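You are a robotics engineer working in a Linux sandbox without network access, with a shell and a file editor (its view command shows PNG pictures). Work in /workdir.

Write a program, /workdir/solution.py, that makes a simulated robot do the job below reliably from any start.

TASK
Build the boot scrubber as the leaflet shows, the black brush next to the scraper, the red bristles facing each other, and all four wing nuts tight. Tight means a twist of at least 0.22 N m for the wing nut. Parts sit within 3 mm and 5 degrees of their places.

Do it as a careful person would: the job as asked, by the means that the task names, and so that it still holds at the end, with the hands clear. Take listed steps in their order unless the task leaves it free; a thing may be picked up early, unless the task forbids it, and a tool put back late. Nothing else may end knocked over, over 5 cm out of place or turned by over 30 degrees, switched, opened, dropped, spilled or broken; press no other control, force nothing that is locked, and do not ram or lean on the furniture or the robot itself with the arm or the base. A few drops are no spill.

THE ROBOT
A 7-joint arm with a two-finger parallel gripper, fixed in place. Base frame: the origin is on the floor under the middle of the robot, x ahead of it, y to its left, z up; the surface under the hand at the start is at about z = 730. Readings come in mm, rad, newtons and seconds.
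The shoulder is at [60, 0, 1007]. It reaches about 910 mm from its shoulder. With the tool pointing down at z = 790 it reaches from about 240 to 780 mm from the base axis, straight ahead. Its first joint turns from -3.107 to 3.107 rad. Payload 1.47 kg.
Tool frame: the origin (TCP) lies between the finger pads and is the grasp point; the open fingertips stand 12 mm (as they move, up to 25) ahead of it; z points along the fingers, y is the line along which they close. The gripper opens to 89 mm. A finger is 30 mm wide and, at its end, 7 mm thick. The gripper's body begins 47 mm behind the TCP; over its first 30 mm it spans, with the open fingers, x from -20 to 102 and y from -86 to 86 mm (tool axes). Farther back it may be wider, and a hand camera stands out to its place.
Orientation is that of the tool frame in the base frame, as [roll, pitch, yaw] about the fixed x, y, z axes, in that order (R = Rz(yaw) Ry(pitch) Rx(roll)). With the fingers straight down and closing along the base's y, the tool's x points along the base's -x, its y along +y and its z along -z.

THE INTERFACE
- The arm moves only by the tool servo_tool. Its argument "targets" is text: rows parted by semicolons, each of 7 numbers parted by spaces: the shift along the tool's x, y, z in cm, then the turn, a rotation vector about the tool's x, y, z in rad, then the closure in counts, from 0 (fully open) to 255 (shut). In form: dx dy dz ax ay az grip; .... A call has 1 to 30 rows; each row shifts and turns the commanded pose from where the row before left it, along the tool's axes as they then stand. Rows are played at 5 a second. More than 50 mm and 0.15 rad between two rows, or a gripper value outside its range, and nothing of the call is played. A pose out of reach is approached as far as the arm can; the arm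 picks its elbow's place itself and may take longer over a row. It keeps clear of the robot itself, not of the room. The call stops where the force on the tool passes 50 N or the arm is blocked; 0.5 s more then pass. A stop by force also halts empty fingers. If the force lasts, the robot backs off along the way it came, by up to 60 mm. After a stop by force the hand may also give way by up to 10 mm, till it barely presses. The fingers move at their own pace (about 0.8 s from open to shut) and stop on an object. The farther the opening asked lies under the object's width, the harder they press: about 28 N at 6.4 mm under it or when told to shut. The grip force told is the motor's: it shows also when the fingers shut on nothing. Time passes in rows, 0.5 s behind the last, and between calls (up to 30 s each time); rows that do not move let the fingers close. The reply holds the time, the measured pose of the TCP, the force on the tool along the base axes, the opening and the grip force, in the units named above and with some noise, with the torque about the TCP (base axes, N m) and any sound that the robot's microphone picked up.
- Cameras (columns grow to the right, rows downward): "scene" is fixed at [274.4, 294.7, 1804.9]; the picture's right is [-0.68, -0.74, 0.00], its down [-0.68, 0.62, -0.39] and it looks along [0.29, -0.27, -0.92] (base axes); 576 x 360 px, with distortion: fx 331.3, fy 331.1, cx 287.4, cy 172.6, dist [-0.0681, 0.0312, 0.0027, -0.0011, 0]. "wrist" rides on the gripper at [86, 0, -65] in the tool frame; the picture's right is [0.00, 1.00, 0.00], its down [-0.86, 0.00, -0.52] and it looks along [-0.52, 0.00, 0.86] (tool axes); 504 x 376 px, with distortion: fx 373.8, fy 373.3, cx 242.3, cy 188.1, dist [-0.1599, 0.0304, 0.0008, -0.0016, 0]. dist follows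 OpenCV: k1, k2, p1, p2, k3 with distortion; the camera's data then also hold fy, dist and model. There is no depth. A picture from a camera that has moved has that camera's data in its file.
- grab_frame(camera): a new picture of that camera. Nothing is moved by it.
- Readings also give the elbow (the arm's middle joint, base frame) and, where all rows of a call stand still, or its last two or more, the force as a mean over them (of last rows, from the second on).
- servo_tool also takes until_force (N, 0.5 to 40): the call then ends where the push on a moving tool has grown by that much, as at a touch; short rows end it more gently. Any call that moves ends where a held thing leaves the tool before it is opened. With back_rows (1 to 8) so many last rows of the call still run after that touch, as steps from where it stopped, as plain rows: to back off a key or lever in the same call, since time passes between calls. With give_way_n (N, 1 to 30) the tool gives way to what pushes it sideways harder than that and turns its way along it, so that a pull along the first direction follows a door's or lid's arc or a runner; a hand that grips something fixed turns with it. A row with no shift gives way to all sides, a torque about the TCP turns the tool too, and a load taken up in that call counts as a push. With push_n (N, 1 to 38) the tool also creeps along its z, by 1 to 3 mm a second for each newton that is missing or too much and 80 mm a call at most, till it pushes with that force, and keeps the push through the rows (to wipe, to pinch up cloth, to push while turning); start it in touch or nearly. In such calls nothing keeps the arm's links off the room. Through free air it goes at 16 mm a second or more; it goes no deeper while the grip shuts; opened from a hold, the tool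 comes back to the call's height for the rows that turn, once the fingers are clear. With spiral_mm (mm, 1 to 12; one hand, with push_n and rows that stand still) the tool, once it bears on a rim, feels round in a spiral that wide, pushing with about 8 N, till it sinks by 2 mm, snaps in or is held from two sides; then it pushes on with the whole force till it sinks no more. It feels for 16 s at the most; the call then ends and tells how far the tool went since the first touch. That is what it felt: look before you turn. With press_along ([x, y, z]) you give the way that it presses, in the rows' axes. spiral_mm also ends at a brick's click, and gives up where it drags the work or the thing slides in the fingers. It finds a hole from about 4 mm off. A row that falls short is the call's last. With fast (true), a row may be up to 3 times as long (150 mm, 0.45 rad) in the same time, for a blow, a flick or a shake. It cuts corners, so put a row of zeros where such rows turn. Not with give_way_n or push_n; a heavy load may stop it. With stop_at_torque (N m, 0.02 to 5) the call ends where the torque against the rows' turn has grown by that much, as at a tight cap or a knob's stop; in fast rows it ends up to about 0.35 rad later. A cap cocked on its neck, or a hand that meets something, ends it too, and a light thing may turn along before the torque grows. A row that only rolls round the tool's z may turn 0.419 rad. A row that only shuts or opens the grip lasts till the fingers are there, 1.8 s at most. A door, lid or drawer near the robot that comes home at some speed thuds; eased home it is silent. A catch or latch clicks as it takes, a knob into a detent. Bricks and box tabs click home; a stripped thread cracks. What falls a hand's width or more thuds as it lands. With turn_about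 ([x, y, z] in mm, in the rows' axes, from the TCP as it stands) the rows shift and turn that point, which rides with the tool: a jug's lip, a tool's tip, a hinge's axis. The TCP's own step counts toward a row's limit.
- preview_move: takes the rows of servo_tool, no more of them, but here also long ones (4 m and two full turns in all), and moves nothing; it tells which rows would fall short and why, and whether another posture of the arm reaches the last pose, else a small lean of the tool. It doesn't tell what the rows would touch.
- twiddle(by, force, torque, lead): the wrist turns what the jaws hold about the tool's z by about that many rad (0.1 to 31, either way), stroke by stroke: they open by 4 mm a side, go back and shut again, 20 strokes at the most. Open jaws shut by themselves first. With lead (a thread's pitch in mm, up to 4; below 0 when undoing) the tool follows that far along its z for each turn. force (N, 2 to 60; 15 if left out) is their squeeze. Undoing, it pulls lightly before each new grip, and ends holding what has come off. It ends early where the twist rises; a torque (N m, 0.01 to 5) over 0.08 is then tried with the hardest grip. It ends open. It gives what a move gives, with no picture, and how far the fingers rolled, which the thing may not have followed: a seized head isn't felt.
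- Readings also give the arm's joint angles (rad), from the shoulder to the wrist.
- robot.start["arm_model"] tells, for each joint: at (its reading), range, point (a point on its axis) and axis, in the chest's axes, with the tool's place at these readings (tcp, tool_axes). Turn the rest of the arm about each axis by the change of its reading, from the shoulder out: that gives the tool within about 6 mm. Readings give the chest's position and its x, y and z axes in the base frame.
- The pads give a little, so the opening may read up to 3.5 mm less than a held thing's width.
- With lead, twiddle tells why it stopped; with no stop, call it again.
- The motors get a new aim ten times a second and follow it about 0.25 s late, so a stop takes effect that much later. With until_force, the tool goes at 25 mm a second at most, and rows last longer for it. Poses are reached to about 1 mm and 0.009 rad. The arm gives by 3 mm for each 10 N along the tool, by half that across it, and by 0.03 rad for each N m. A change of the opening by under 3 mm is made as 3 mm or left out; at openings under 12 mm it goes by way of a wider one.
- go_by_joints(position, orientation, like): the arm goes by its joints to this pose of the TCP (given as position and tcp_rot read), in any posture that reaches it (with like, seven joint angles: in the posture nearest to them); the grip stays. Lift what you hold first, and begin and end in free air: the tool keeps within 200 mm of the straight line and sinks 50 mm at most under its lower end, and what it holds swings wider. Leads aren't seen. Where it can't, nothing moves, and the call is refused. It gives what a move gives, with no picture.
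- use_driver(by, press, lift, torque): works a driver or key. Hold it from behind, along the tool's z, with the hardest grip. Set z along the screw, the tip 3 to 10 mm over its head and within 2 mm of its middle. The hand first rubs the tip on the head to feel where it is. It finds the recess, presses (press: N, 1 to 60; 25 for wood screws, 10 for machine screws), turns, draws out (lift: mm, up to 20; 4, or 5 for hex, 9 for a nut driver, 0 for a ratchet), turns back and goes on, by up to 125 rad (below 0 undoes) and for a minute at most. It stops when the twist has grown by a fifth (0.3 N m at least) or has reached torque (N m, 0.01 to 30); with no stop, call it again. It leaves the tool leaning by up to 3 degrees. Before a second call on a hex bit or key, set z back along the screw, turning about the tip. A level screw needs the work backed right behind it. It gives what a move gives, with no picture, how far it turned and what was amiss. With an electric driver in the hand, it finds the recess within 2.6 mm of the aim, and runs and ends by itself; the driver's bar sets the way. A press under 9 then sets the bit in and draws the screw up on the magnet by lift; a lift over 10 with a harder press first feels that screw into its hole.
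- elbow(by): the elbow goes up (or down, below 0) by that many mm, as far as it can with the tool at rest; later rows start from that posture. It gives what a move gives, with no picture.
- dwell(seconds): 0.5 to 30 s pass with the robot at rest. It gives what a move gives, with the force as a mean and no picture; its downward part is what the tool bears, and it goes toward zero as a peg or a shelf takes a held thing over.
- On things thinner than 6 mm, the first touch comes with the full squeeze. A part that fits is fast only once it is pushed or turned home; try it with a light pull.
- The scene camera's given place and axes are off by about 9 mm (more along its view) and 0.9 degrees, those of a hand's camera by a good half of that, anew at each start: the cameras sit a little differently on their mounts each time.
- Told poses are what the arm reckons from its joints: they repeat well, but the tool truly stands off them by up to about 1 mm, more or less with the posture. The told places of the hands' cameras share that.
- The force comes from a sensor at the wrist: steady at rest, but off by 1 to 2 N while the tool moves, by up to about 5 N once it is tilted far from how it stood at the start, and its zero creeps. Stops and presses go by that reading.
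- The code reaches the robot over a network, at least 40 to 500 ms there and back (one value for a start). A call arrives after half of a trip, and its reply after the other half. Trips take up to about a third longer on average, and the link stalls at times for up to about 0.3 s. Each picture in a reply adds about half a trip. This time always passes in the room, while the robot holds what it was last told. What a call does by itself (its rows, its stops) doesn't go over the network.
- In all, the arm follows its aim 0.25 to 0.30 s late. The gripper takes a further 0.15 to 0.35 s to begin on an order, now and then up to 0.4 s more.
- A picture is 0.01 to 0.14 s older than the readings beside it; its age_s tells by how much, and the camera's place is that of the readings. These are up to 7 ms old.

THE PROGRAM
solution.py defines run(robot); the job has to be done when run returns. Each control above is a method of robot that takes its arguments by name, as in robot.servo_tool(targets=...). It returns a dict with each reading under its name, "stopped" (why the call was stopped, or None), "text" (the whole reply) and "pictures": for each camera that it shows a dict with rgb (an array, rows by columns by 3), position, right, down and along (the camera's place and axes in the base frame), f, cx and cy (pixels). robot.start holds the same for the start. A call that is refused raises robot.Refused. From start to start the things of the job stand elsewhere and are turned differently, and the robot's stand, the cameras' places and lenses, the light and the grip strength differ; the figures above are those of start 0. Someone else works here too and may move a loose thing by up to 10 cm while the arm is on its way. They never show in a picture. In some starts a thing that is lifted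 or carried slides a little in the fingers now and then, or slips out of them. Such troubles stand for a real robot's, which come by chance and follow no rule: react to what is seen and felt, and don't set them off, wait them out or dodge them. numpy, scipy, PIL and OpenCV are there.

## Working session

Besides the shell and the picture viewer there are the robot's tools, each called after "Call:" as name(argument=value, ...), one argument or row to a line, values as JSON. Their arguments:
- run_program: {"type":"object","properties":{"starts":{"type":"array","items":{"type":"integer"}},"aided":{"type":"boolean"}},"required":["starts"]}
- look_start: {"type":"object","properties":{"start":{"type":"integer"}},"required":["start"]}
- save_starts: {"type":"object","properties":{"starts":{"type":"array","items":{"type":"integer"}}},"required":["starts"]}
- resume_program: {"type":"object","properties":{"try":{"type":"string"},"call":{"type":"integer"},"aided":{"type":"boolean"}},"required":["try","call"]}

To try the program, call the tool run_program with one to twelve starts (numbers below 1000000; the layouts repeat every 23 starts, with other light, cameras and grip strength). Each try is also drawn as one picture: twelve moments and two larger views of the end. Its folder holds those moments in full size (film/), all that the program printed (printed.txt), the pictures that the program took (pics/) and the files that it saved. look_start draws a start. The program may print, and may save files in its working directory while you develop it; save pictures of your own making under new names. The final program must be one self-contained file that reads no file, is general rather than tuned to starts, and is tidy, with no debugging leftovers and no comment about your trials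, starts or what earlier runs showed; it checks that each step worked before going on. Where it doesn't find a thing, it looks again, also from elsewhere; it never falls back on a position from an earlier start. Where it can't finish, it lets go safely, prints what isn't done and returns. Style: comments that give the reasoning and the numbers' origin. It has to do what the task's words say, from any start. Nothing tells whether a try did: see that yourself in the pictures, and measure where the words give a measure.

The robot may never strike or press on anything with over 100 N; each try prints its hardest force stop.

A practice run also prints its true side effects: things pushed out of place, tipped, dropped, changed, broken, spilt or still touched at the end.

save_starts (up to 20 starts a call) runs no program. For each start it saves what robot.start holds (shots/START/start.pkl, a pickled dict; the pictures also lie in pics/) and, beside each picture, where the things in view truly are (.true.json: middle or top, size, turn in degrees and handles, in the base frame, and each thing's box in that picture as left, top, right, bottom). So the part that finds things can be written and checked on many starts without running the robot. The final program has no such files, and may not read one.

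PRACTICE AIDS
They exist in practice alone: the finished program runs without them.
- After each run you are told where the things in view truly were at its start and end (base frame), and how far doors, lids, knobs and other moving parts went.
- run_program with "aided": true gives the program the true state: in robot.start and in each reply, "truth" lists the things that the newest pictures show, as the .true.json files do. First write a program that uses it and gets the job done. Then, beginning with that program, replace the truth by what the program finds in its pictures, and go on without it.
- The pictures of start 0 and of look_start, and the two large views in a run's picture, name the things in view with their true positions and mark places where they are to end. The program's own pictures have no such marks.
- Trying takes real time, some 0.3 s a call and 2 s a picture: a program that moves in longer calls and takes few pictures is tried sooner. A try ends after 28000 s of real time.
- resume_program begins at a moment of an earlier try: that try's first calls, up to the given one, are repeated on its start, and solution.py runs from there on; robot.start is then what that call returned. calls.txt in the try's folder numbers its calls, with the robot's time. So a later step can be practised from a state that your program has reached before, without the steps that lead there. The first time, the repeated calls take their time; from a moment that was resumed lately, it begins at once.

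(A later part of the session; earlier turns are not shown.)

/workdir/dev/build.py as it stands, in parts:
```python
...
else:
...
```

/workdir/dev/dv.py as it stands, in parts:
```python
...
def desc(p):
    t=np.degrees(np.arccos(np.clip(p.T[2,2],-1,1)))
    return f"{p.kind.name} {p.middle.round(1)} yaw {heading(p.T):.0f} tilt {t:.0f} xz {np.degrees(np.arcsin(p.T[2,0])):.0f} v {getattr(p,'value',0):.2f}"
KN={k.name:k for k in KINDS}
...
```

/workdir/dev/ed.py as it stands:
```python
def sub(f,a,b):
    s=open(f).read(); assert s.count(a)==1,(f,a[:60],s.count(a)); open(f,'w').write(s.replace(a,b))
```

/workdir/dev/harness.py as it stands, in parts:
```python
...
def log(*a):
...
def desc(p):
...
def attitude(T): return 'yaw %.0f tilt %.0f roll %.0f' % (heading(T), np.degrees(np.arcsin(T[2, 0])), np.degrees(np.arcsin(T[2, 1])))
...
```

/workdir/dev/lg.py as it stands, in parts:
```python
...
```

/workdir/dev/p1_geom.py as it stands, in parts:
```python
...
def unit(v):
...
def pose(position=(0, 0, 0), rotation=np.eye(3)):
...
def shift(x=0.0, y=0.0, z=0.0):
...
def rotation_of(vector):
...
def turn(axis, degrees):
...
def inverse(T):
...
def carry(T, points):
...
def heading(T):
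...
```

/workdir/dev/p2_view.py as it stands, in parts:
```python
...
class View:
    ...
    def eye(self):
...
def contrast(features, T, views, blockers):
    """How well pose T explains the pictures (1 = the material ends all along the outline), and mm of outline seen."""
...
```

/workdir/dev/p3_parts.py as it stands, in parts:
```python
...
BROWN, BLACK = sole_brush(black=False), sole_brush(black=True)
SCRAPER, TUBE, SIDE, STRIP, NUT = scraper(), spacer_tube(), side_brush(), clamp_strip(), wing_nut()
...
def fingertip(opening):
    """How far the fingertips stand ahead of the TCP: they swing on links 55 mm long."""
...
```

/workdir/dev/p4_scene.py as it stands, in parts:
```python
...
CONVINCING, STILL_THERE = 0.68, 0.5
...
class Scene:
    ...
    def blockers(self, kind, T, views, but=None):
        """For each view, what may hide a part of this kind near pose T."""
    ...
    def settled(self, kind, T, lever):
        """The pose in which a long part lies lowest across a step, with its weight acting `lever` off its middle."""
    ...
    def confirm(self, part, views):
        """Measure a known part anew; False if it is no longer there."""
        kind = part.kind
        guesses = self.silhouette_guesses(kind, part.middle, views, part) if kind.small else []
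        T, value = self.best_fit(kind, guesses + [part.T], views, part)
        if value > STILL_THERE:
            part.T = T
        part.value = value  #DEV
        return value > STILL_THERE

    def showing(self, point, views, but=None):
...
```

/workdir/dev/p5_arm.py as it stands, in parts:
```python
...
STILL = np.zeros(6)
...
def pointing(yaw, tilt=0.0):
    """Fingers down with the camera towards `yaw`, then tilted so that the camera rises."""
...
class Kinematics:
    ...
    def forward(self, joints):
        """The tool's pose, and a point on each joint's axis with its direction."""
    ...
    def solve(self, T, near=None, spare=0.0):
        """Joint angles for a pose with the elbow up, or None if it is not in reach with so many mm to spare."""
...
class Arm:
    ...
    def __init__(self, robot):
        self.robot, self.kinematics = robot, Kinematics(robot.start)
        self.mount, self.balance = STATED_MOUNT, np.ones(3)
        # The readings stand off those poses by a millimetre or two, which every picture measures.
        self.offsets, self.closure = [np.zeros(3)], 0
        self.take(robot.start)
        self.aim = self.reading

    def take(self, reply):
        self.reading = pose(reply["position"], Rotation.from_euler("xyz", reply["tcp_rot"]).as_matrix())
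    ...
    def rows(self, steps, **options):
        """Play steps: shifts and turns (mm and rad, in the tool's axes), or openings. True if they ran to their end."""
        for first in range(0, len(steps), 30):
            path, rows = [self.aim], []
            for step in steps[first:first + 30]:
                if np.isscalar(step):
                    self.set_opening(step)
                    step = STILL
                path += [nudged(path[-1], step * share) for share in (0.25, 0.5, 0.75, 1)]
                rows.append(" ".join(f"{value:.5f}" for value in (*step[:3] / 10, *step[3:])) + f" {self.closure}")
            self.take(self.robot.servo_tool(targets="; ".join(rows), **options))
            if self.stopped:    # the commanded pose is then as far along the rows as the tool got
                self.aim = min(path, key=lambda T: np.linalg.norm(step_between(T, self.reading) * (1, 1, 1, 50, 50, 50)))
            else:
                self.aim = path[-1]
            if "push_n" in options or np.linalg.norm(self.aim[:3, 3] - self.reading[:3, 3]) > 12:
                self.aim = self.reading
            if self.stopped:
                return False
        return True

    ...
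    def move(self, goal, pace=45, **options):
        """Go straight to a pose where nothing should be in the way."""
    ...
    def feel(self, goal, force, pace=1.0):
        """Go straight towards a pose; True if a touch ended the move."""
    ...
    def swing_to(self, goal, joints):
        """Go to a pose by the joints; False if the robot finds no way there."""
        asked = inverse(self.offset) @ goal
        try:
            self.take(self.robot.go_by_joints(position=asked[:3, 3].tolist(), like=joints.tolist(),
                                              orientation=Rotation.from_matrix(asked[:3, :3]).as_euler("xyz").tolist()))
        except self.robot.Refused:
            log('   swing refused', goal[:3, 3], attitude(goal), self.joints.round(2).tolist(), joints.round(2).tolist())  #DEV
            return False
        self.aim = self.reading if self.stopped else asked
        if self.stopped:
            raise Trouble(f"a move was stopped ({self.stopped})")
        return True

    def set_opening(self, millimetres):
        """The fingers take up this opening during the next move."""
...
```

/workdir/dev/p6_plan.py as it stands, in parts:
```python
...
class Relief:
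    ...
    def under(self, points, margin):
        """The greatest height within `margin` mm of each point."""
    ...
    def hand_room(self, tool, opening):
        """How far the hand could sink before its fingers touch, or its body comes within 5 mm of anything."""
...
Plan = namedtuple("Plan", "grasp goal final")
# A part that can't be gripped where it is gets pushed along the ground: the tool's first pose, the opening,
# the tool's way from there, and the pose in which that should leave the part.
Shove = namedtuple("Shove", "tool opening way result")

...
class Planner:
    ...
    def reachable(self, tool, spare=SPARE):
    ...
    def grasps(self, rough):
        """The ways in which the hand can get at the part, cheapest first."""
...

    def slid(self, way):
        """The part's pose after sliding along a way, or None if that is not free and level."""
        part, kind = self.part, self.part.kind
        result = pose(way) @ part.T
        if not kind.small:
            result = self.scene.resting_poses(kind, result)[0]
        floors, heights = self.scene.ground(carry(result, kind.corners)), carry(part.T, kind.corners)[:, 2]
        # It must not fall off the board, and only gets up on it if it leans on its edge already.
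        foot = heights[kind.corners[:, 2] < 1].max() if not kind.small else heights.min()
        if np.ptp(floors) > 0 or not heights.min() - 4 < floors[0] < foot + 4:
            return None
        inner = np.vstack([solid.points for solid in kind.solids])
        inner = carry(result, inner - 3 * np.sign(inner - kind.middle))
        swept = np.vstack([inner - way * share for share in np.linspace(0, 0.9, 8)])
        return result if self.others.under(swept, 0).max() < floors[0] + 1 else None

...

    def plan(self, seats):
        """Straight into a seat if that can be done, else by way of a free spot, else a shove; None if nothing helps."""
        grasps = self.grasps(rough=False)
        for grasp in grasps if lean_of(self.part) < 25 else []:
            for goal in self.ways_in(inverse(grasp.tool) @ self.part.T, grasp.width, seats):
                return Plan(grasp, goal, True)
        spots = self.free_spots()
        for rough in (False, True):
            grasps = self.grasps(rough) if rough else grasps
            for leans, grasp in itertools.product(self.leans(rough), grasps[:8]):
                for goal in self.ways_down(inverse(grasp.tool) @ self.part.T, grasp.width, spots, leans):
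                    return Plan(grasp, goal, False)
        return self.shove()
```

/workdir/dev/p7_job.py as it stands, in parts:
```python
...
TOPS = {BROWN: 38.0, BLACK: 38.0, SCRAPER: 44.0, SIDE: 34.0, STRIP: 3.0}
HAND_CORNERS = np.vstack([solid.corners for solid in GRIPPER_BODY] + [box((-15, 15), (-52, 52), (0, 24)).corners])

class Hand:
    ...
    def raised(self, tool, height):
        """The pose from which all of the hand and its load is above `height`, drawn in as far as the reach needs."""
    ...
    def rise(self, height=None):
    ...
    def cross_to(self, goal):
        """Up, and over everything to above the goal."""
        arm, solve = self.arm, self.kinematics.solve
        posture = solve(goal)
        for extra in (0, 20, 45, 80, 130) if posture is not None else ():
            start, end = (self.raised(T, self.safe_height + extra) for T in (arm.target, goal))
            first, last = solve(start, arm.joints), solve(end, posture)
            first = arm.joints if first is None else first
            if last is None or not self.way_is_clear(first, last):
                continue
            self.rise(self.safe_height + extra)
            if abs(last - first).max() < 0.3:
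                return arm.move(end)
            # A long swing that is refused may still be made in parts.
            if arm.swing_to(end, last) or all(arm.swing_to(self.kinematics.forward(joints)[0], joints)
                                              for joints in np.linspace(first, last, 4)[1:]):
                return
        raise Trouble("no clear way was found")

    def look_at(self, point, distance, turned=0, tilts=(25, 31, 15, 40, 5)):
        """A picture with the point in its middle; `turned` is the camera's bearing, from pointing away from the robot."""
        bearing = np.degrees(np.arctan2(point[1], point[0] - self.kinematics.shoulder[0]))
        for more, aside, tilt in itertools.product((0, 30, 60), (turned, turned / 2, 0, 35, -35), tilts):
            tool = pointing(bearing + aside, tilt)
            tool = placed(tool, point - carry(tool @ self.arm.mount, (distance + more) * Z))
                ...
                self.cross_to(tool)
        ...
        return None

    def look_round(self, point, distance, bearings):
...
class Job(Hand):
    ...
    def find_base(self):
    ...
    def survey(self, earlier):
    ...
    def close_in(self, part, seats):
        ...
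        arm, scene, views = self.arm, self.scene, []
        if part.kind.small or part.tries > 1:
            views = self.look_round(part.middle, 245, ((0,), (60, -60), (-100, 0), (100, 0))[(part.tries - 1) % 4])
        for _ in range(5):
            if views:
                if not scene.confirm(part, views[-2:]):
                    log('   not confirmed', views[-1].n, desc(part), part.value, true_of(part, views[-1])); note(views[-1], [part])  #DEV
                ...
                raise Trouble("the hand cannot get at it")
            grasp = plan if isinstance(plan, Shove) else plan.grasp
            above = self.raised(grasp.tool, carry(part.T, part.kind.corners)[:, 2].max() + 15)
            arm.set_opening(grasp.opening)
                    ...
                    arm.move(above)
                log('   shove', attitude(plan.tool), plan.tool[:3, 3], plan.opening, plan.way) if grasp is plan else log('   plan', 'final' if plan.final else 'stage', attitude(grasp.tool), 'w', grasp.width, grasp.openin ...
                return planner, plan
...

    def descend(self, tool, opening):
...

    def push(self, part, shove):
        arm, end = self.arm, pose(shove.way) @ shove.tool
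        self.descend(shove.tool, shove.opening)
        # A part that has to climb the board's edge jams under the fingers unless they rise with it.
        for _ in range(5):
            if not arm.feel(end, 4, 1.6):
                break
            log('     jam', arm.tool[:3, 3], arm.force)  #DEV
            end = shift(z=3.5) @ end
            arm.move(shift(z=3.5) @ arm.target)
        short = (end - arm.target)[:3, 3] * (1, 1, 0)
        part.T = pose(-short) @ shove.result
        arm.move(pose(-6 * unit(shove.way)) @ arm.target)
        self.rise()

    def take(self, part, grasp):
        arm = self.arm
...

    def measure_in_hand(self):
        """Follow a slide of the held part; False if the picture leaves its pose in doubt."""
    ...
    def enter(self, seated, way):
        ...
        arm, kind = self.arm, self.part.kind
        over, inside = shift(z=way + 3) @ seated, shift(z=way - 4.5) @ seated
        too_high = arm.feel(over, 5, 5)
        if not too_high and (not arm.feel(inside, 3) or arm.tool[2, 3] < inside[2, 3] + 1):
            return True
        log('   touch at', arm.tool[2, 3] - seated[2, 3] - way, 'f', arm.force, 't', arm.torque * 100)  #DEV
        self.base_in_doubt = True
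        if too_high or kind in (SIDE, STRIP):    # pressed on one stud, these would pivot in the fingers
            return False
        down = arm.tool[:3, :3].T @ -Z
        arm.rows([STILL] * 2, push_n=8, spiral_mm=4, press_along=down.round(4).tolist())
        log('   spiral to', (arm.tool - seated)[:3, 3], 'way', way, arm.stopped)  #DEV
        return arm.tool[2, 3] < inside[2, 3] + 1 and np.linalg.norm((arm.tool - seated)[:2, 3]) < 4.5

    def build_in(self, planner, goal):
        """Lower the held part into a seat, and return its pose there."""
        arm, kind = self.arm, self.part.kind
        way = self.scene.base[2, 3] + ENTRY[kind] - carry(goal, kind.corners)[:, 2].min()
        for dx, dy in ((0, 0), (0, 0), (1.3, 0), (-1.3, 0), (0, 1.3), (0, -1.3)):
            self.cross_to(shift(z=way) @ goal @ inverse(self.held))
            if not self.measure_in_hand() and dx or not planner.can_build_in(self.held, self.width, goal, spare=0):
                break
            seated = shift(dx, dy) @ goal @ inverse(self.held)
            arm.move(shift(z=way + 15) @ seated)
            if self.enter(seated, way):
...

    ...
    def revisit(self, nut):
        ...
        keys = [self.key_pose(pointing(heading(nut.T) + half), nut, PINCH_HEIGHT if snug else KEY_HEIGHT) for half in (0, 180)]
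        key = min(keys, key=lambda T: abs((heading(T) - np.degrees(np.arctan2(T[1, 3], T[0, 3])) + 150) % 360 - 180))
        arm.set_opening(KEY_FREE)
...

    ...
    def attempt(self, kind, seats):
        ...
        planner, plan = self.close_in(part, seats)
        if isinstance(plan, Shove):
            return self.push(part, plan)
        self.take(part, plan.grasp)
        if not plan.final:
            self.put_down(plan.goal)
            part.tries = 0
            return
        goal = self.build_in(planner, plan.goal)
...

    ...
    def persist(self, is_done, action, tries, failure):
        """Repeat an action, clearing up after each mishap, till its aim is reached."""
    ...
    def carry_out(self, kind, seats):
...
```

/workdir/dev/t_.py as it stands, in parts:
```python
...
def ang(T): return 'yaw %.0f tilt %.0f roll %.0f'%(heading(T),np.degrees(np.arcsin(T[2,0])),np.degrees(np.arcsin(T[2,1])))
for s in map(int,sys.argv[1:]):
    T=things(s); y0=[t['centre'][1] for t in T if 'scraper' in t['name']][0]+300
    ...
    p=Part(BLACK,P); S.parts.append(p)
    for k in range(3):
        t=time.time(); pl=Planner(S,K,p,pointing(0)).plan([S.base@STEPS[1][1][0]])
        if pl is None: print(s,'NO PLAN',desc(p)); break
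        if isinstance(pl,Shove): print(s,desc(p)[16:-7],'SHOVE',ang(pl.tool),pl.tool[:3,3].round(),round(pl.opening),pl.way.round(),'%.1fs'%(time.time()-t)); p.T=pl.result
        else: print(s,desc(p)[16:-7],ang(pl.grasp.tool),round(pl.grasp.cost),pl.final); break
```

```bash
cd /workdir/dev; for r in 016_12 016_6 016_9; do echo == $r; python3 lg.py $r | awk '/fetch/{on=($3=="nut")} on' | grep -E 'fetch|plan|grip|TROUBLE|tight|TIGHT' | cut -c1-105; done
```

```text
== 016_12
476.6 fetch nut [517.8 -348.6 751.4] y-91 t0 call 254
485.9 plan final y-90 t0 r0 w 3 18 cost 0 -> [615.6 -149.6 828] y-15 t0 r0
490 grip 3.6 off [0.8 -0.4 -0.1] f [0.4 -0.6 1.2]
589.9 tight z 0
592 fetch nut [444.5 -216.1 738] y61 t91 xz 1 call 300
599.8 plan stage y-29 t0 r0 w 39.6 51.6 cost 30 -> [446.6 -159.1 732.1] y51 t75 r0
604.6 grip 38.9 off [0 -0.1 -0.1] f [0 -0.2 -0.3]
619.8 fetch nut [448.7 -156.7 740.4] y141 t0 call 316
631.3 plan final y-38 t0 r0 w 3 18 cost 0 -> [615.2 34.4 828] y0 t0 r0
635.6 grip 3.6 off [1 0 -0.2] f [0.6 -0.3 2]
751.7 tight z 0
753.3 fetch nut [509.4 -136.9 749.1] y143 t90 xz 16 call 367
763 plan stage y52 t0 r0 w 37.82 49.82 cost 34.5 grounded -> [446 -99.8 732.7] y51 t71 r0
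770.5 grip 37.9 off [0.1 0.7 -1] f [-1.8 0.6 4.8]
784.1 fetch nut [448.4 -97 740.4] y159 t0 call 385
794.8 TROUBLE it is not where it was
797.3 fetch nut [448 -96.9 740.4] y-20 t0 call 392
802.2 plan final y-20 t0 r0 w 3 18 cost 0 -> [751.2 34.7 828] y0 t0 r0
806.6 grip 3.6 off [-0.2 0 -0.4] f [-0.5 -0.8 0.9]
924.7 tight z 0
926.2 fetch nut [482 -393.9 738] y-173 t90 xz -20 call 440
934.5 plan stage y6 t0 r0 w 20.61 32.61 cost 113 rough -> [442.6 -285.6 738] y-34 t0 r0
939 grip 13.2 off [0.1 0.7 -0.3] f [-0.3 -0.2 0]
952.1 fetch nut [448.4 -276.9 737.6] y145 t88 xz -19 call 456
961 plan stage y94 t0 r0 w 37.97 49.97 cost 30 grounded -> [446.1 -198.6 732.1] y34 t75 r0
967.8 grip 37.9 off [-0.5 0.5 -1.4] f [-0.8 0.2 3.8]
981 fetch nut [448.5 -197.2 740.4] y-72 t0 call 473
997.8 plan final y105 t-3 r0 w 3 18 cost 6 -> [751.6 -149.3 828] y120 t-3 r0
1002.2 grip 3.6 off [-0.5 -0.2 -0.1] f [-0.2 -0.3 0.1]
1101.4 tight z 0
1115.9 tight z 0
1131.3 tight z 0
1146.7 tight z 0
1162.3 tight z 0
== 016_6
450.9 fetch nut [519.5 -418.7 752] y91 t0 call 259
458.5 plan final y-90 t0 r0 w 3 18 cost 0 -> [618.7 -151.7 828.6] y-15 t0 r0
463.8 grip 3.7 off [-0.2 0 -0.4] f [-0.1 0.1 2.8]
578.6 tight z 0
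580.3 fetch nut [472.7 -199.7 738.7] y1 t90 xz 18 call 308
589.4 plan stage y0 t0 r0 w 20.2 32.2 cost 108 rough -> [446.2 -149.8 738.6] y-20 t0 r0
593.9 grip 18.3 off [0.1 0.3 -0.5] f [0 -0.7 1]
605.9 fetch nut [450.3 -140 739.3] y161 t90 xz -17 call 325
612.7 plan stage y97 t0 r0 w 37.87 49.87 cost 30 grounded -> [448.1 -102.3 732.7] y56 t75 r0
619.9 grip 38.1 off [-0.3 0.6 -1.4] f [0.3 -0.4 4]
632.6 fetch nut [449.2 -99.6 741] y-51 t0 call 341
642.4 plan final y-53 t0 r0 w 3 18 cost 0 -> [618.3 32.3 828.6] y0 t0 r0
646.9 grip 3.7 off [-0.4 0 -0.1] f [0.4 -0.2 1.1]
761.8 tight z 0
763.9 fetch nut [459.1 -316.6 738.4] y80 t96 xz 4 call 390
773.4 plan stage y-100 t0 r0 w 19.01 31.01 cost 100 rough -> [446.4 -229.8 738.6] y-20 t0 r0
778 grip 20.1 off [-0.2 0.2 -0.4] f [0.3 -0.2 0.2]
790.6 fetch nut [450.2 -220.2 738.5] y160 t90 call 407
799 plan stage y71 t0 r0 w 37.84 49.84 cost 30 grounded -> [448 -162.1 732.7] y51 t76 r0
806.6 grip 38.1 off [-0.3 0.8 -1.6] f [0.4 -0.2 4]
819.8 fetch nut [450.4 -160.1 741] y-57 t0 call 424
829.1 plan final y-62 t0 r0 w 3 18 cost 0 -> [754.3 32.6 828.6] y0 t0 r0
833.1 grip 3.7 off [0.2 -0.5 -0.4] f [0.8 -0.7 2.2]
1010.5 NOT TIGHT z 0
1012 TROUBLE the nut did not get tight
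1043.2 tight z 0
1045.5 fetch nut [467 -359.8 738.7] y2 t90 xz -1 call 512
1055.4 plan stage y1 t0 r0 w 20.28 32.28 cost 108 rough -> [456.4 -252 738.8] y-39 t0 r0
1059.9 grip 18.9 off [0.2 0.2 0.1] f [0.1 0.2 0.2]
1072.6 fetch nut [450.2 -259.8 738.5] y141 t91 xz -1 call 529
1081 plan stage y-141 t0 r0 w 37.88 49.88 cost 30 grounded -> [447.7 -181.7 732.7] y39 t75 r0
1088.2 grip 38.1 off [-0.6 -0.4 -1.4] f [-0.9 0.7 4.1]
1092.3 TROUBLE a move was stopped (the held thing left the tool)
1097 fetch nut [540.7 -230 749.5] y-81 t92 xz 18 call 544
1103.8 plan stage y-1 t0 r0 w 37.84 49.84 cost 50 grounded -> [446.6 -161.7 733.3] y1 t68 r-9
1110.6 grip 38.1 off [0.7 0.1 -1.3] f [1.6 0 2.2]
1124.7 fetch nut [449.7 -160 741] y-79 t0 call 560
1141 plan final y100 t-3 r0 w 3 18 cost 6 -> [754.7 -151.4 828.6] y-165 t-3 r0
1145.2 grip 3.7 off [0.4 0.6 0.2] f [0 -0.1 0.6]
1279.2 tight z 0
1305.5 tight z 0
1319.6 tight z 0
1333.6 tight z 0
1349 tight z 0
== 016_9
700.7 fetch nut [519.9 -368.6 751.8] y90 t0 call 327
710.2 plan final y-90 t0 r0 w 3 18 cost 0 -> [618.9 -102 828.5] y-15 t0 r0
715.5 grip 0 off [0.8 -0.2 0.6] f [0.5 -0.2 -0.4]
715.5 TROUBLE the fingers closed to 0 mm
719 fetch nut [435.3 -181.6 738.7] y-171 t88 xz 7 call 336
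730 plan stage y97 t0 r0 w 39.6 51.6 cost 30 -> [448.5 -132.5 732.5] y57 t73 r0
736.3 grip 38.7 off [-0.9 0.5 -0.4] f [0.1 -0.1 0.3]
752 fetch nut [450.3 -130.6 740.8] y147 t0 call 352
763.9 plan final y-34 t0 r0 w 3 18 cost 0 -> [618.9 -102 828.5] y-15 t0 r0
769.1 grip 3.6 off [-0.2 0 -0.1] f [0.8 -0.2 0.2]
925.4 NOT TIGHT z 0
927.8 TROUBLE the nut did not get tight
966.5 tight z 0
968.5 fetch nut [471.5 -267.7 738.4] y123 t94 call 420
981.7 plan stage y-157 t0 r0 w 39.6 46.6 cost 80 -> [460.3 -191.4 738.5] y-17 t0 r0
987.9 grip 38.7 off [-0.1 -0.3 0] f [0.4 -0.2 0.4]
1004.2 fetch nut [551 -315.4 751.8] y83 t0 call 437
1013.3 plan final y-97 t0 r0 w 3 18 cost 0 -> [618.1 81.5 828.4] y15 t0 r0
1018.5 grip 3.6 off [-0.2 -0.3 -0.4] f [0.5 -0.4 1.2]
1150.9 tight z 0
1153.2 fetch nut [450.7 -190 738.2] y-97 t89 call 488
1165.4 plan stage y173 t0 r0 w 37.81 49.81 cost 30 grounded -> [448.3 -132.4 732.5] y54 t74 r0
1174 grip 38 off [-0.7 -0.2 -1.3] f [0.6 0.1 3.8]
1197.3 fetch nut [450.3 -130.4 740.8] y160 t0 call 507
1218.3 plan final y-20 t-3 r0 w 3 18 cost 6 -> [752.9 -103.4 828.6] y-120 t-3 r0
1223.8 grip 3.6 off [-0.3 -0.4 0.1] f [0.2 -0.1 0.2]
1356 tight z 0
1357.9 fetch nut [434.1 -337.3 738.8] y-35 t88 xz -1 call 560
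1370.3 plan stage y-126 t0 r0 w 39.6 51.6 cost 30 -> [447.8 -231.7 732.5] y34 t75 r0
1378.3 grip 38.7 off [-0.5 0.1 0.2] f [0.5 -0.2 0.5]
1400.3 fetch nut [450.3 -230.1 740.8] y-55 t0 call 580
1406.4 TROUBLE it is not where it was
1409.2 fetch nut [448.4 -232.2 743.4] y122 t166 xz 9 call 585
1418.7 plan final y-56 t3 r0 w 3 18 cost 6 -> [754.1 80.6 828.5] y0 t3 r0
1423.8 grip 3.6 off [0 0.5 -0.4] f [0.6 0 0.7]
1548.1 tight z 0
1565.7 tight z 0
1583.2 tight z 0
1601.3 tight z 0
1625.6 tight z 0
```

```bash
cd /workdir/dev; cat see.py | head -30; python3 see.py -s 1.3 -c 2 016_9:18,19 016_8:24,32
```

```text
"""see.py [-s scale] run:n,n ..."""
from dv import *
import sys
a=sys.argv[1:]; sc=1; nc=3; raw=False
while a[0].startswith('-'):
    if a[0]=='-s': sc=float(a[1]); a=a[2:]
    elif a[0]=='-c': nc=int(a[1]); a=a[2:]
    elif a[0]=='-r': raw=True; a=a[1:]
ims=[]
for x in a:
    run,ns=x.split(':')
    run=glob.glob(f'/workdir/runs/{run.split("_")[0]}_start{run.split("_")[1]}')[0].split('/')[-1]
    for n in ns.split(','):
        v=lv(run,int(n)); ims.append(lab(draw(v,[] if raw else v.parts,sc),x.split(':')[0]+':'+n))
sheet(ims,min(nc,len(ims)))
```

View /workdir/pics/t.png

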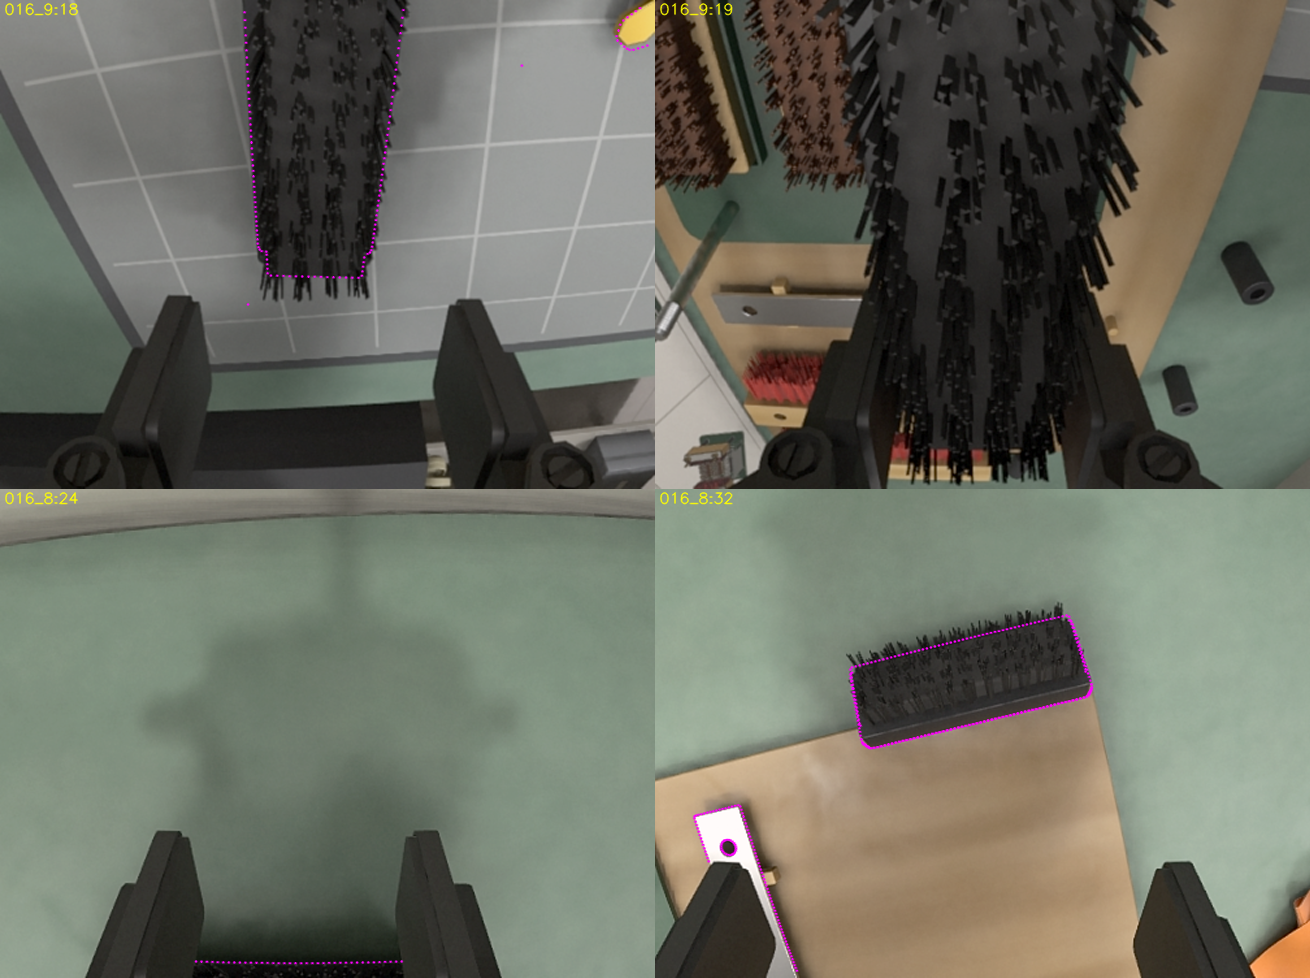

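```bash
cd /workdir/dev; python3 - <<'E'
from ed import sub
s=open('p6_plan.py').read()
a=s.index('    def slid(self, way):'); b=s.index('    def plan(self, seats):')
s=s[:a]+'''    def slid(self, contact, way):
        """The part's pose after a point of it has been pushed along a way, or None if that way is not free."""
        part, kind, ground = self.part, self.part.kind, self.scene.ground
        inner = np.vstack([solid.points for solid in kind.solids])
        inner -= 3 * np.sign(inner - kind.middle)
        floors = ground(carry(part.T, [kind.middle] if kind.small else kind.corners))
        T, contact = part.T, carry(inverse(part.T), contact)
        for _ in range(10):    # the friction under it acts at about half its radius; the fingers don't slide on it
            middle = carry(T, kind.middle)
            lever = np.cross(Z, carry(T, contact) - middle) / (kind.radius / 2)
            drift = np.linalg.solve(np.eye(3) + np.outer(lever, lever), way / 10)
            T = pose(middle + drift, rotation_of(Z * (lever @ drift) / (kind.radius / 2))) @ pose(-middle) @ T
            if self.others.under(carry(T, inner), 0).max() > floors.max() + 1:
                return None
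        if ground(carry(T, kind.corners)).min() < floors.min():    # it would fall off the board
            return None
        return T if kind.small else self.scene.settled(kind, T, np.zeros(2))

    def pushing(self, contact, way):
        """The tool's pose behind a point of the part, from which the tips of the shut fingers can push it along a way."""
        ahead, heights = unit(way), carry(self.part.T, self.part.kind.corners)[:, 2]
        # The fingertips lead: fingers that leaned over the part would tip it up.
        for tilt, (half, sense) in itertools.product(range(0, 46, 5), ((0, 1), (180, -1))):
            hand = pointing(np.degrees(np.arctan2(ahead[1], ahead[0])) + half, sense * tilt)
            tips = carry(hand, [(x, 0, fingertip(0)) for x in (-15, 15)])
            hand = pose(contact * (1, 1, 0) - tips[np.argmax(tips @ ahead)] * (1, 1, 0) - tips[:, 2].min() * Z) @ hand
            for height in np.arange(heights.min() + 2, heights.max() - np.ptp(tips[:, 2]) - 4, 3):
                tools = (pose(height * Z - ahead * back) @ hand for back in range(0, 45, 3))
                tool = next((T for T in tools if self.everything.hand_room(T, 0) > 1), None)
                if tool is not None:
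                    path = [pose(ahead * s) @ tool for s in np.linspace(-4, np.linalg.norm(way) + 5, 10)]
                    if all(self.others.hand_room(T, 0) > 1 for T in path) and self.reachable(path[0]) and self.reachable(path[-1]):
                        return path[0]
        return None

    def shove(self):
        """The shortest shove that leaves the part where the hand can get at it. Pushed near an end, a long part swivels."""
        part, kind = self.part, self.part.kind
        start, everything = part.T, self.everything
        if kind.small:
            pushes = [(part.middle, turn(Z, yaw)[:3, 0]) for yaw in range(0, 360, 45)]
        else:
            (_, low, _), (end, high, _) = kind.corners.min(0), kind.corners.max(0)
            pushes = [(carry(start, (x, y, kind.middle[2])), turn(Z, heading(start) + yaw)[:3, 0])
                      for x in (end - 18, 18 - end, 0) for y, yaw in ((low, 90), (high, -90))]
        for distance, (contact, ahead) in itertools.product((30, 45, 60, 80), pushes):
            result = self.slid(contact, distance * ahead)
            tool = None if result is None else self.pushing(contact, distance * ahead)
            if tool is not None:
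                part.T = result
                self.everything = Relief(self.bodies + part.bodies, self.floor)
                handy = any(grasp.cost < 45 for grasp in self.grasps(rough=False))
                part.T, self.everything = start, everything
                if handy:
                    return Shove(tool, (distance + 9) * ahead, result)
        return None

'''+s[b:]
open('p6_plan.py','w').write(s)
sub('p6_plan.py','''# A part that can't be gripped where it is gets pushed along the ground: the tool's first pose, the opening,
# the tool's way from there, and the pose in which that should leave the part.
Shove = namedtuple("Shove", "tool opening way result")''','''# A part that can't be gripped where it is gets pushed along the ground: the tool's first pose, its way from
# there, and the pose in which that should leave the part.
Shove = namedtuple("Shove", "tool way result")''')
sub('p6_plan.py','        return self.shove()','        return None if self.part.kind is SCRAPER else self.shove()')
s=open('p7_job.py').read()
a=s.index('    def push(self, part, shove):'); b=s.index('    def take(self, part, grasp):')
s=s[:a]+'''    def push(self, part, shove):
        arm = self.arm
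        log('   shove', attitude(shove.tool), shove.tool[:3, 3], shove.way)  #DEV
        arm.set_opening(0)
        self.cross_to(shove.tool)
        arm.move(self.raised(shove.tool, carry(part.T, part.kind.corners)[:, 2].max() + 15))
        self.descend(shove.tool, 0)
        arm.feel(pose(shove.way) @ shove.tool, 7, 2.5)
        log('     pushed', (arm.tool - shove.tool)[:3, 3], arm.force, arm.stopped)  #DEV
        part.T = shove.result
        arm.move(pose(-8 * unit(shove.way)) @ arm.target)
        self.rise()

'''+s[b:]
open('p7_job.py','w').write(s)
sub('p7_job.py','''        if part.kind.small or part.tries > 1:
            views = self.look_round(part.middle, 245, ((0,), (60, -60), (-100, 0), (100, 0))[(part.tries - 1) % 4])
''','''        if part.kind.small or part.tries > 1:
            views = self.look_round(part.middle, 245, ((0,), (60, -60), (-100, 0), (100, 0))[(part.tries - 1) % 4])
        elif part.kind in (BROWN, BLACK):    # from straight above only one ragged end shows, so first look broadside
            views = self.look_round(part.middle, 245, ((heading(part.T) - self.bearing(part.middle)) % 180 - 90,))
''')
sub('p7_job.py','''            grasp = plan if isinstance(plan, Shove) else plan.grasp
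''','''            if isinstance(plan, Shove):
                if len(views) > 1:
                    return planner, plan
                views += self.look_round(part.middle, 245, (60,))
                continue
            grasp = plan.grasp
''')
sub('p7_job.py',"""log('   shove', attitude(plan.tool), plan.tool[:3, 3], plan.opening, plan.way) if grasp is plan else log(""","log(")
sub('p7_job.py','''    def look_at(self, point, distance, turned=0, tilts=(25, 31, 15, 40, 5)):
        """A picture with the point in its middle; `turned` is the camera's bearing, from pointing away from the robot."""
        bearing = np.degrees(np.arctan2(point[1], point[0] - self.kinematics.shoulder[0]))
''','''    def bearing(self, point):
        return np.degrees(np.arctan2(point[1], point[0] - self.kinematics.shoulder[0]))

    def look_at(self, point, distance, turned=0, tilts=(25, 31, 15, 40, 5)):
        """A picture with the point in its middle; `turned` is the camera's bearing, from pointing away from the robot."""
''')
sub('p7_job.py',"tool = pointing(bearing + aside, tilt)","tool = pointing(self.bearing(point) + aside, tilt)")
sub('p7_job.py',"abs((heading(T) - np.degrees(np.arctan2(T[1, 3], T[0, 3])) + 150) % 360 - 180))","abs((heading(T) - self.bearing(T[:3, 3]) + 150) % 360 - 180))")
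s=open('p7_job.py').read()
a=s.index('        over, inside = shift(z=way + 3)'); b=s.index('    def build_in(self, planner, goal):')
s=s[:a]+'''        over, inside = shift(z=way + 3) @ seated, shift(z=way - 4.5) @ seated

        def is_in():
            return arm.tool[2, 3] < inside[2, 3] + 1

        too_high = arm.feel(over, 5, 5)
        if not too_high and (not arm.feel(inside, 3) or is_in()):
            return True
        log('   touch at', arm.tool[2, 3] - seated[2, 3] - way, 'f', arm.force, 't', arm.torque * 100)  #DEV
        if too_high or kind in (SIDE, STRIP):    # pressed on one stud, these would pivot in the fingers
            return False
        # A graze on the edge gives way to a firmer push; a true miss is felt out in a spiral.
        arm.feel(shift(z=-2) @ inside, 7)
        log('   firmer', arm.tool[2, 3] - seated[2, 3] - way, 'f', arm.force, 'stopped' * bool(arm.stopped))  #DEV
        if is_in():
            return True
        self.base_in_doubt = True
        arm.rows([STILL] * 2, push_n=8, spiral_mm=4, press_along=(arm.tool[:3, :3].T @ -Z).round(4).tolist())
        log('   spiral to', (arm.tool - seated)[:3, 3], 'way', way, arm.stopped)  #DEV
        # Far off its aim, a small part has only slid down beside the stud.
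        return bool(arm.stopped) and is_in() and np.linalg.norm((arm.tool - seated)[:2, 3]) < (4.5 if kind.small else 8)

'''+s[b:]
open('p7_job.py','w').write(s)
sub('p7_job.py','''        for dx, dy in ((0, 0), (0, 0), (1.3, 0), (-1.3, 0), (0, 1.3), (0, -1.3)):
''','''        for count, (dx, dy) in enumerate(AIMS if kind in (SIDE, STRIP) else AIMS[:5]):
''')
sub('p7_job.py',"if not self.measure_in_hand() and dx or not","if not self.measure_in_hand() and count > 3 or not")
sub('p7_job.py','''HAND_CORNERS =''','''# A hole takes its stud from about 1 mm off, and the arm is true to about as much; so these aims are tried in turn.
AIMS = [(0, 0), (-1.2, 0), (1.2, 0), (0, -1.2), (0, 1.2), (-1.2, -1.2), (1.2, 1.2), (-1.2, 1.2), (1.2, -1.2), (-2.4, 0), (2.4, 0)]
HAND_CORNERS =''')
sub('p7_job.py',"            if abs(last - first).max() < 0.3:\n","            if abs(last - first).max() < 0.3 and not arm.adrift:\n")
sub('p7_job.py','''            if arm.swing_to(end, last) or all(arm.swing_to(self.kinematics.forward(joints)[0], joints)
                                              for joints in np.linspace(first, last, 4)[1:]):
                return
''','''            if arm.swing_to(end, last) or all(arm.swing_to(self.kinematics.forward(joints)[0], joints)
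                                              for joints in np.linspace(first, last, 4)[1:]):
                return
            arm.adrift = False
''')
sub('p5_arm.py','''        self.aim = self.reading

    def take''','''        # The commanded pose, and whether it had to be guessed from the reading since the last move by the joints.
        self.aim, self.adrift = self.reading, False

    def take''')
sub('p5_arm.py','''            if "push_n" in options or np.linalg.norm(self.aim[:3, 3] - self.reading[:3, 3]) > 12:
                self.aim = self.reading
''','''            astray = np.linalg.norm(self.aim[:3, 3] - self.reading[:3, 3])
            if astray > 1.8 and "push_n" not in options: log('     astray', (self.reading - self.aim)[:3, 3], self.force, len(rows), options, bool(self.stopped))  #DEV
            # A load of 6 N bends the arm by under 2 mm.
            if "push_n" in options or astray > (3 if np.linalg.norm(self.force) < 6 else 12):
                self.aim, self.adrift = self.reading, True
''')
sub('p5_arm.py','''        self.aim = self.reading if self.stopped else asked
''','''        self.aim, self.adrift = self.reading if self.stopped else asked, bool(self.stopped)
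''')
sub('p4_scene.py','''        if value > STILL_THERE:
            part.T = T
        part.value = value  #DEV
        return value > STILL_THERE
''','''        # It may have been moved between the pictures, so the last one must not speak against it.
        newest, length = contrast(kind.features, T, views[-1:], self.blockers(kind, T, views[-1:], part))
        part.value = value, newest  #DEV
        if value < STILL_THERE or newest < 0.25 and length > 2 * kind.radius:
            return False
        part.T = T
        return True
''')
sub('t_.py',",round(pl.opening),",",")
E
sed -i 's/desc(p)\[16:-7\]/desc(p)[16:-7]/' t_.py; grep -n "value" harness.py dv.py | cut -c1-160; python3 build.py dev; python3 t_.py 8 7
```

```text
dv.py:72:    return f"{p.kind.name} {p.middle.round(1)} yaw {heading(p.T):.0f} tilt {t:.0f} xz {np.degrees(np.arcsin(p.T[2,0])):.0f} v {getattr(p,'value',0):.2f
2015 lines
8  [ 830.5 -183.   755.7] yaw 87 tilt 23 xz 0 SHOVE yaw -3 tilt 40 roll 0 [ 777. -222.  772.] [89. -5.  0.] 17.9s
8  [ 862.9 -188.2  755.6] yaw 150 tilt 6 xz 5 yaw -28 tilt 25 roll 3 44 False
7  [ 819.5 -225.   759.6] yaw -47 tilt 11 xz -7 yaw -42 tilt 22 roll 8 44 False
```

```bash
cd /workdir/dev; cat > t2.py <<'E'
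exec(open('t_.py').read().split('    for k in range(3):')[0].replace('map(int,sys.argv[1:])','[8]'))
pl=Planner(S,K,p,pointing(0)); start=p.T
for x in (42,-42):
  for d in (20,30,45,60,80):
    c=carry(start,(x,20,19)); ah=turn(Z,heading(start)-90)[:3,0]; p.T=start
    pl=Planner(S,K,p,pointing(0)); t=time.time(); r=pl.slid(c,d*ah); t1=time.time()-t; tool=pl.pushing(c,d*ah); t2=time.time()-t
    if r is None: print(x,d,None); continue
    p.T=r; g=Planner(S,K,p,pointing(0)).grasps(False)
    print(x,d,desc(p)[16:-7],tool is not None and ang(tool),len(g),[(round(q.cost),ang(q.tool)) for q in g[:2]],'%.1f %.1f %.1f'%(t1,t2,time.time()-t))
E
python3 t2.py
```

```text
42 20  [ 838.3 -187.   756.2] yaw 71 tilt 10 xz -3 yaw -3 tilt 15 roll 0 0 [] 0.0 0.4 0.5
42 30  [ 841.8 -187.9  756.2] yaw 63 tilt 9 xz -4 yaw -3 tilt 20 roll 0 0 [] 0.0 0.5 0.6
42 45  [ 847.1 -187.6  756.2] yaw 50 tilt 7 xz -5 yaw -3 tilt 20 roll 0 0 [] 0.0 0.5 0.6
42 60  [ 853.2 -185.6  756.1] yaw 38 tilt 6 xz -5 yaw -3 tilt 25 roll 0 0 [] 0.0 0.6 0.7
42 80  [ 863.3 -181.2  755.6] yaw 24 tilt 6 xz -5 yaw -3 tilt 35 roll 0 0 [] 0.0 0.8 1.0
-42 20  [ 838.7 -179.8  756.2] yaw 103 tilt 25 xz 0 yaw -3 tilt 20 roll 0 0 [] 0.0 0.5 0.6
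-42 30  [ 842.2 -179.3  755.9] yaw 111 tilt 9 xz 4 yaw -3 tilt 20 roll 0 0 [] 0.0 0.4 0.6
-42 45  [ 847.5 -180.2  756. ] yaw 124 tilt 8 xz 4 yaw -3 tilt 25 roll 0 0 [] 0.0 0.6 0.8
-42 60  [ 853.3 -182.7  755.9] yaw 136 tilt 7 xz 5 yaw -3 tilt 30 roll 0 8 [(66, 'yaw -42 tilt 25 roll 5'), (66, 'yaw 138 tilt -25 roll -5')] 0.0 0.7 0.9
-42 80  [ 862.9 -188.2  755.6] yaw 150 tilt 6 xz 5 yaw -3 tilt 40 roll 0 24 [(44, 'yaw -28 tilt 25 roll 3'), (44, 'yaw 152 tilt -25 roll -3')] 0.0 1.1 1.4
```

```bash
cd /workdir/dev; cat > t2.py <<'E'
exec(open('t_.py').read().split('    for k in range(3):')[0].replace('map(int,sys.argv[1:])','[8]'))
pl=Planner(S,K,p,pointing(0)); start=p.T
for x,sk in ((-42,0),(-42,15),(-42,30),(-48,20)):
  for d in (45,60,80,95):
    c=carry(start,(x,20,19)); ah=turn(Z,heading(start)-90+sk)[:3,0]; p.T=start
    pl=Planner(S,K,p,pointing(0)); t=time.time(); r=pl.slid(c,d*ah); t1=time.time()-t; tool=pl.pushing(c,d*ah); t2=time.time()-t
    if r is None: print(x,d,None); continue
    p.T=r; g=Planner(S,K,p,pointing(0)).grasps(False)
    print(x,sk,d,desc(p)[16:-7],tool is not None and ang(tool),len(g),[(round(q.cost),ang(q.tool)) for q in g[:1]],'%.1f %.1f %.1f'%(t1,t2,time.time()-t))
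E
python3 t2.py
```

```text
-42 0 45  [ 847.5 -180.2  756. ] yaw 124 tilt 8 xz 4 yaw -3 tilt 25 roll 0 0 [] 0.0 0.7 0.9
-42 0 60  [ 853.3 -182.7  755.9] yaw 136 tilt 7 xz 5 yaw -3 tilt 30 roll 0 8 [(66, 'yaw -42 tilt 25 roll 5')] 0.0 0.7 0.9
-42 0 80  [ 862.9 -188.2  755.6] yaw 150 tilt 6 xz 5 yaw -3 tilt 40 roll 0 24 [(44, 'yaw -28 tilt 25 roll 3')] 0.0 0.9 1.2
-42 0 95  [ 871.9 -193.1  755.2] yaw 160 tilt 5 xz 5 False 24 [(44, 'yaw -20 tilt 25 roll 0')] 0.0 1.0 1.3
-42 15 45  [ 848.8 -168.3  755.8] yaw 121 tilt 8 xz 4 yaw 12 tilt 30 roll 0 0 [] 0.0 0.7 0.9
-42 15 60  [ 854.  -166.6  755.8] yaw 133 tilt 6 xz 5 yaw 12 tilt 35 roll 0 8 [(66, 'yaw -44 tilt 25 roll 5')] 0.0 0.9 1.1
-42 15 80  [ 861.9 -167.   755.6] yaw 149 tilt 6 xz 5 yaw 12 tilt 45 roll 0 24 [(44, 'yaw -29 tilt 25 roll 3')] 0.0 1.1 1.4
-42 15 95  [ 869.4 -168.7  755.2] yaw 161 tilt 5 xz 5 False 24 [(44, 'yaw -19 tilt 25 roll 0')] 0.0 1.0 1.3
-42 30 45  [ 849.8 -157.1  756.1] yaw 114 tilt 24 xz -0 yaw 27 tilt 35 roll 0 0 [] 0.0 0.9 1.1
-42 30 60  [ 854.4 -150.7  755.6] yaw 126 tilt 7 xz 4 yaw 27 tilt 40 roll 0 0 [] 0.0 1.0 1.2
-42 30 80  [ 860.2 -144.8  755.6] yaw 142 tilt 6 xz 5 False 24 [(44, 'yaw -36 tilt 25 roll 4')] 0.0 1.1 1.4
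-42 30 95  [ 865.1 -142.3  755.4] yaw 154 tilt 6 xz 6 False 36 [(37, 'yaw -26 tilt 24 roll 0')] 0.0 1.0 1.3
-48 20 45  [ 846.4 -165.   755.9] yaw 119 tilt 8 xz 4 yaw 17 tilt 30 roll 0 0 [] 0.0 0.7 0.9
-48 20 60  [ 850.6 -162.2  756. ] yaw 130 tilt 7 xz 5 yaw 17 tilt 35 roll 0 8 [(66, 'yaw -47 tilt 25 roll 5')] 0.0 0.7 0.9
-48 20 80  [ 857.1 -161.4  755.9] yaw 146 tilt 6 xz 5 yaw 17 tilt 45 roll 0 24 [(44, 'yaw -32 tilt 25 roll 3')] 0.0 0.9 1.2
-48 20 95  [ 863.4 -162.3  755.6] yaw 157 tilt 6 xz 5 False 40 [(37, 'yaw -22 tilt 25 roll 2')] 0.0 1.0 1.3
```

```bash
cd /workdir/dev; python3 - <<'E'
from ed import sub
sub('p6_plan.py','''            tool = None if result is None else self.pushing(contact, distance * ahead)
            if tool is not None:
                part.T = result
                self.everything = Relief(self.bodies + part.bodies, self.floor)
                handy = any(grasp.cost < 45 for grasp in self.grasps(rough=False))
                part.T, self.everything = start, everything
                if handy:
                    return Shove(tool, (distance + 9) * ahead, result)
''','''            if result is None:
                continue
            part.T = result
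            self.everything = Relief(self.bodies + part.bodies, self.floor)
            handy = any(grasp.cost < 45 for grasp in self.grasps(rough=False))
            part.T, self.everything = start, everything
            tool = self.pushing(contact, distance * ahead) if handy else None
            if tool is not None:
                return Shove(tool, (distance + 9) * ahead, result)
''')
sub('p6_plan.py','for x in (end - 18, 18 - end, 0)','for x in (end - 16, 16 - end, 0)')
sub('dv.py',"v {getattr(p,'value',0):.2f}","v {np.round(getattr(p,'value',0),2)}")
E
python3 t_.py 8; cat > short.py <<'E'
STEPS = STEPS[:2]
def _b(self):
    self.persist(lambda: self.scene, lambda: self.survey(self.find_base()), 3, "the base was not found")
    for kind, seats in STEPS: self.carry_out(kind, seats)
Job.build = _b
E
python3 build.py dev short.py; nproc
```

```text
8  [ 830.5 -183.   755.7] yaw 87 tilt 23 x SHOVE yaw -3 tilt 40 roll 0 [ 777. -224.  772.] [89. -5.  0.] 9.3s
8  [ 861.6 -188.8  755.6] yaw 149 tilt 6 x yaw -29 tilt 25 roll 3 44 False
2022 lines
2
```

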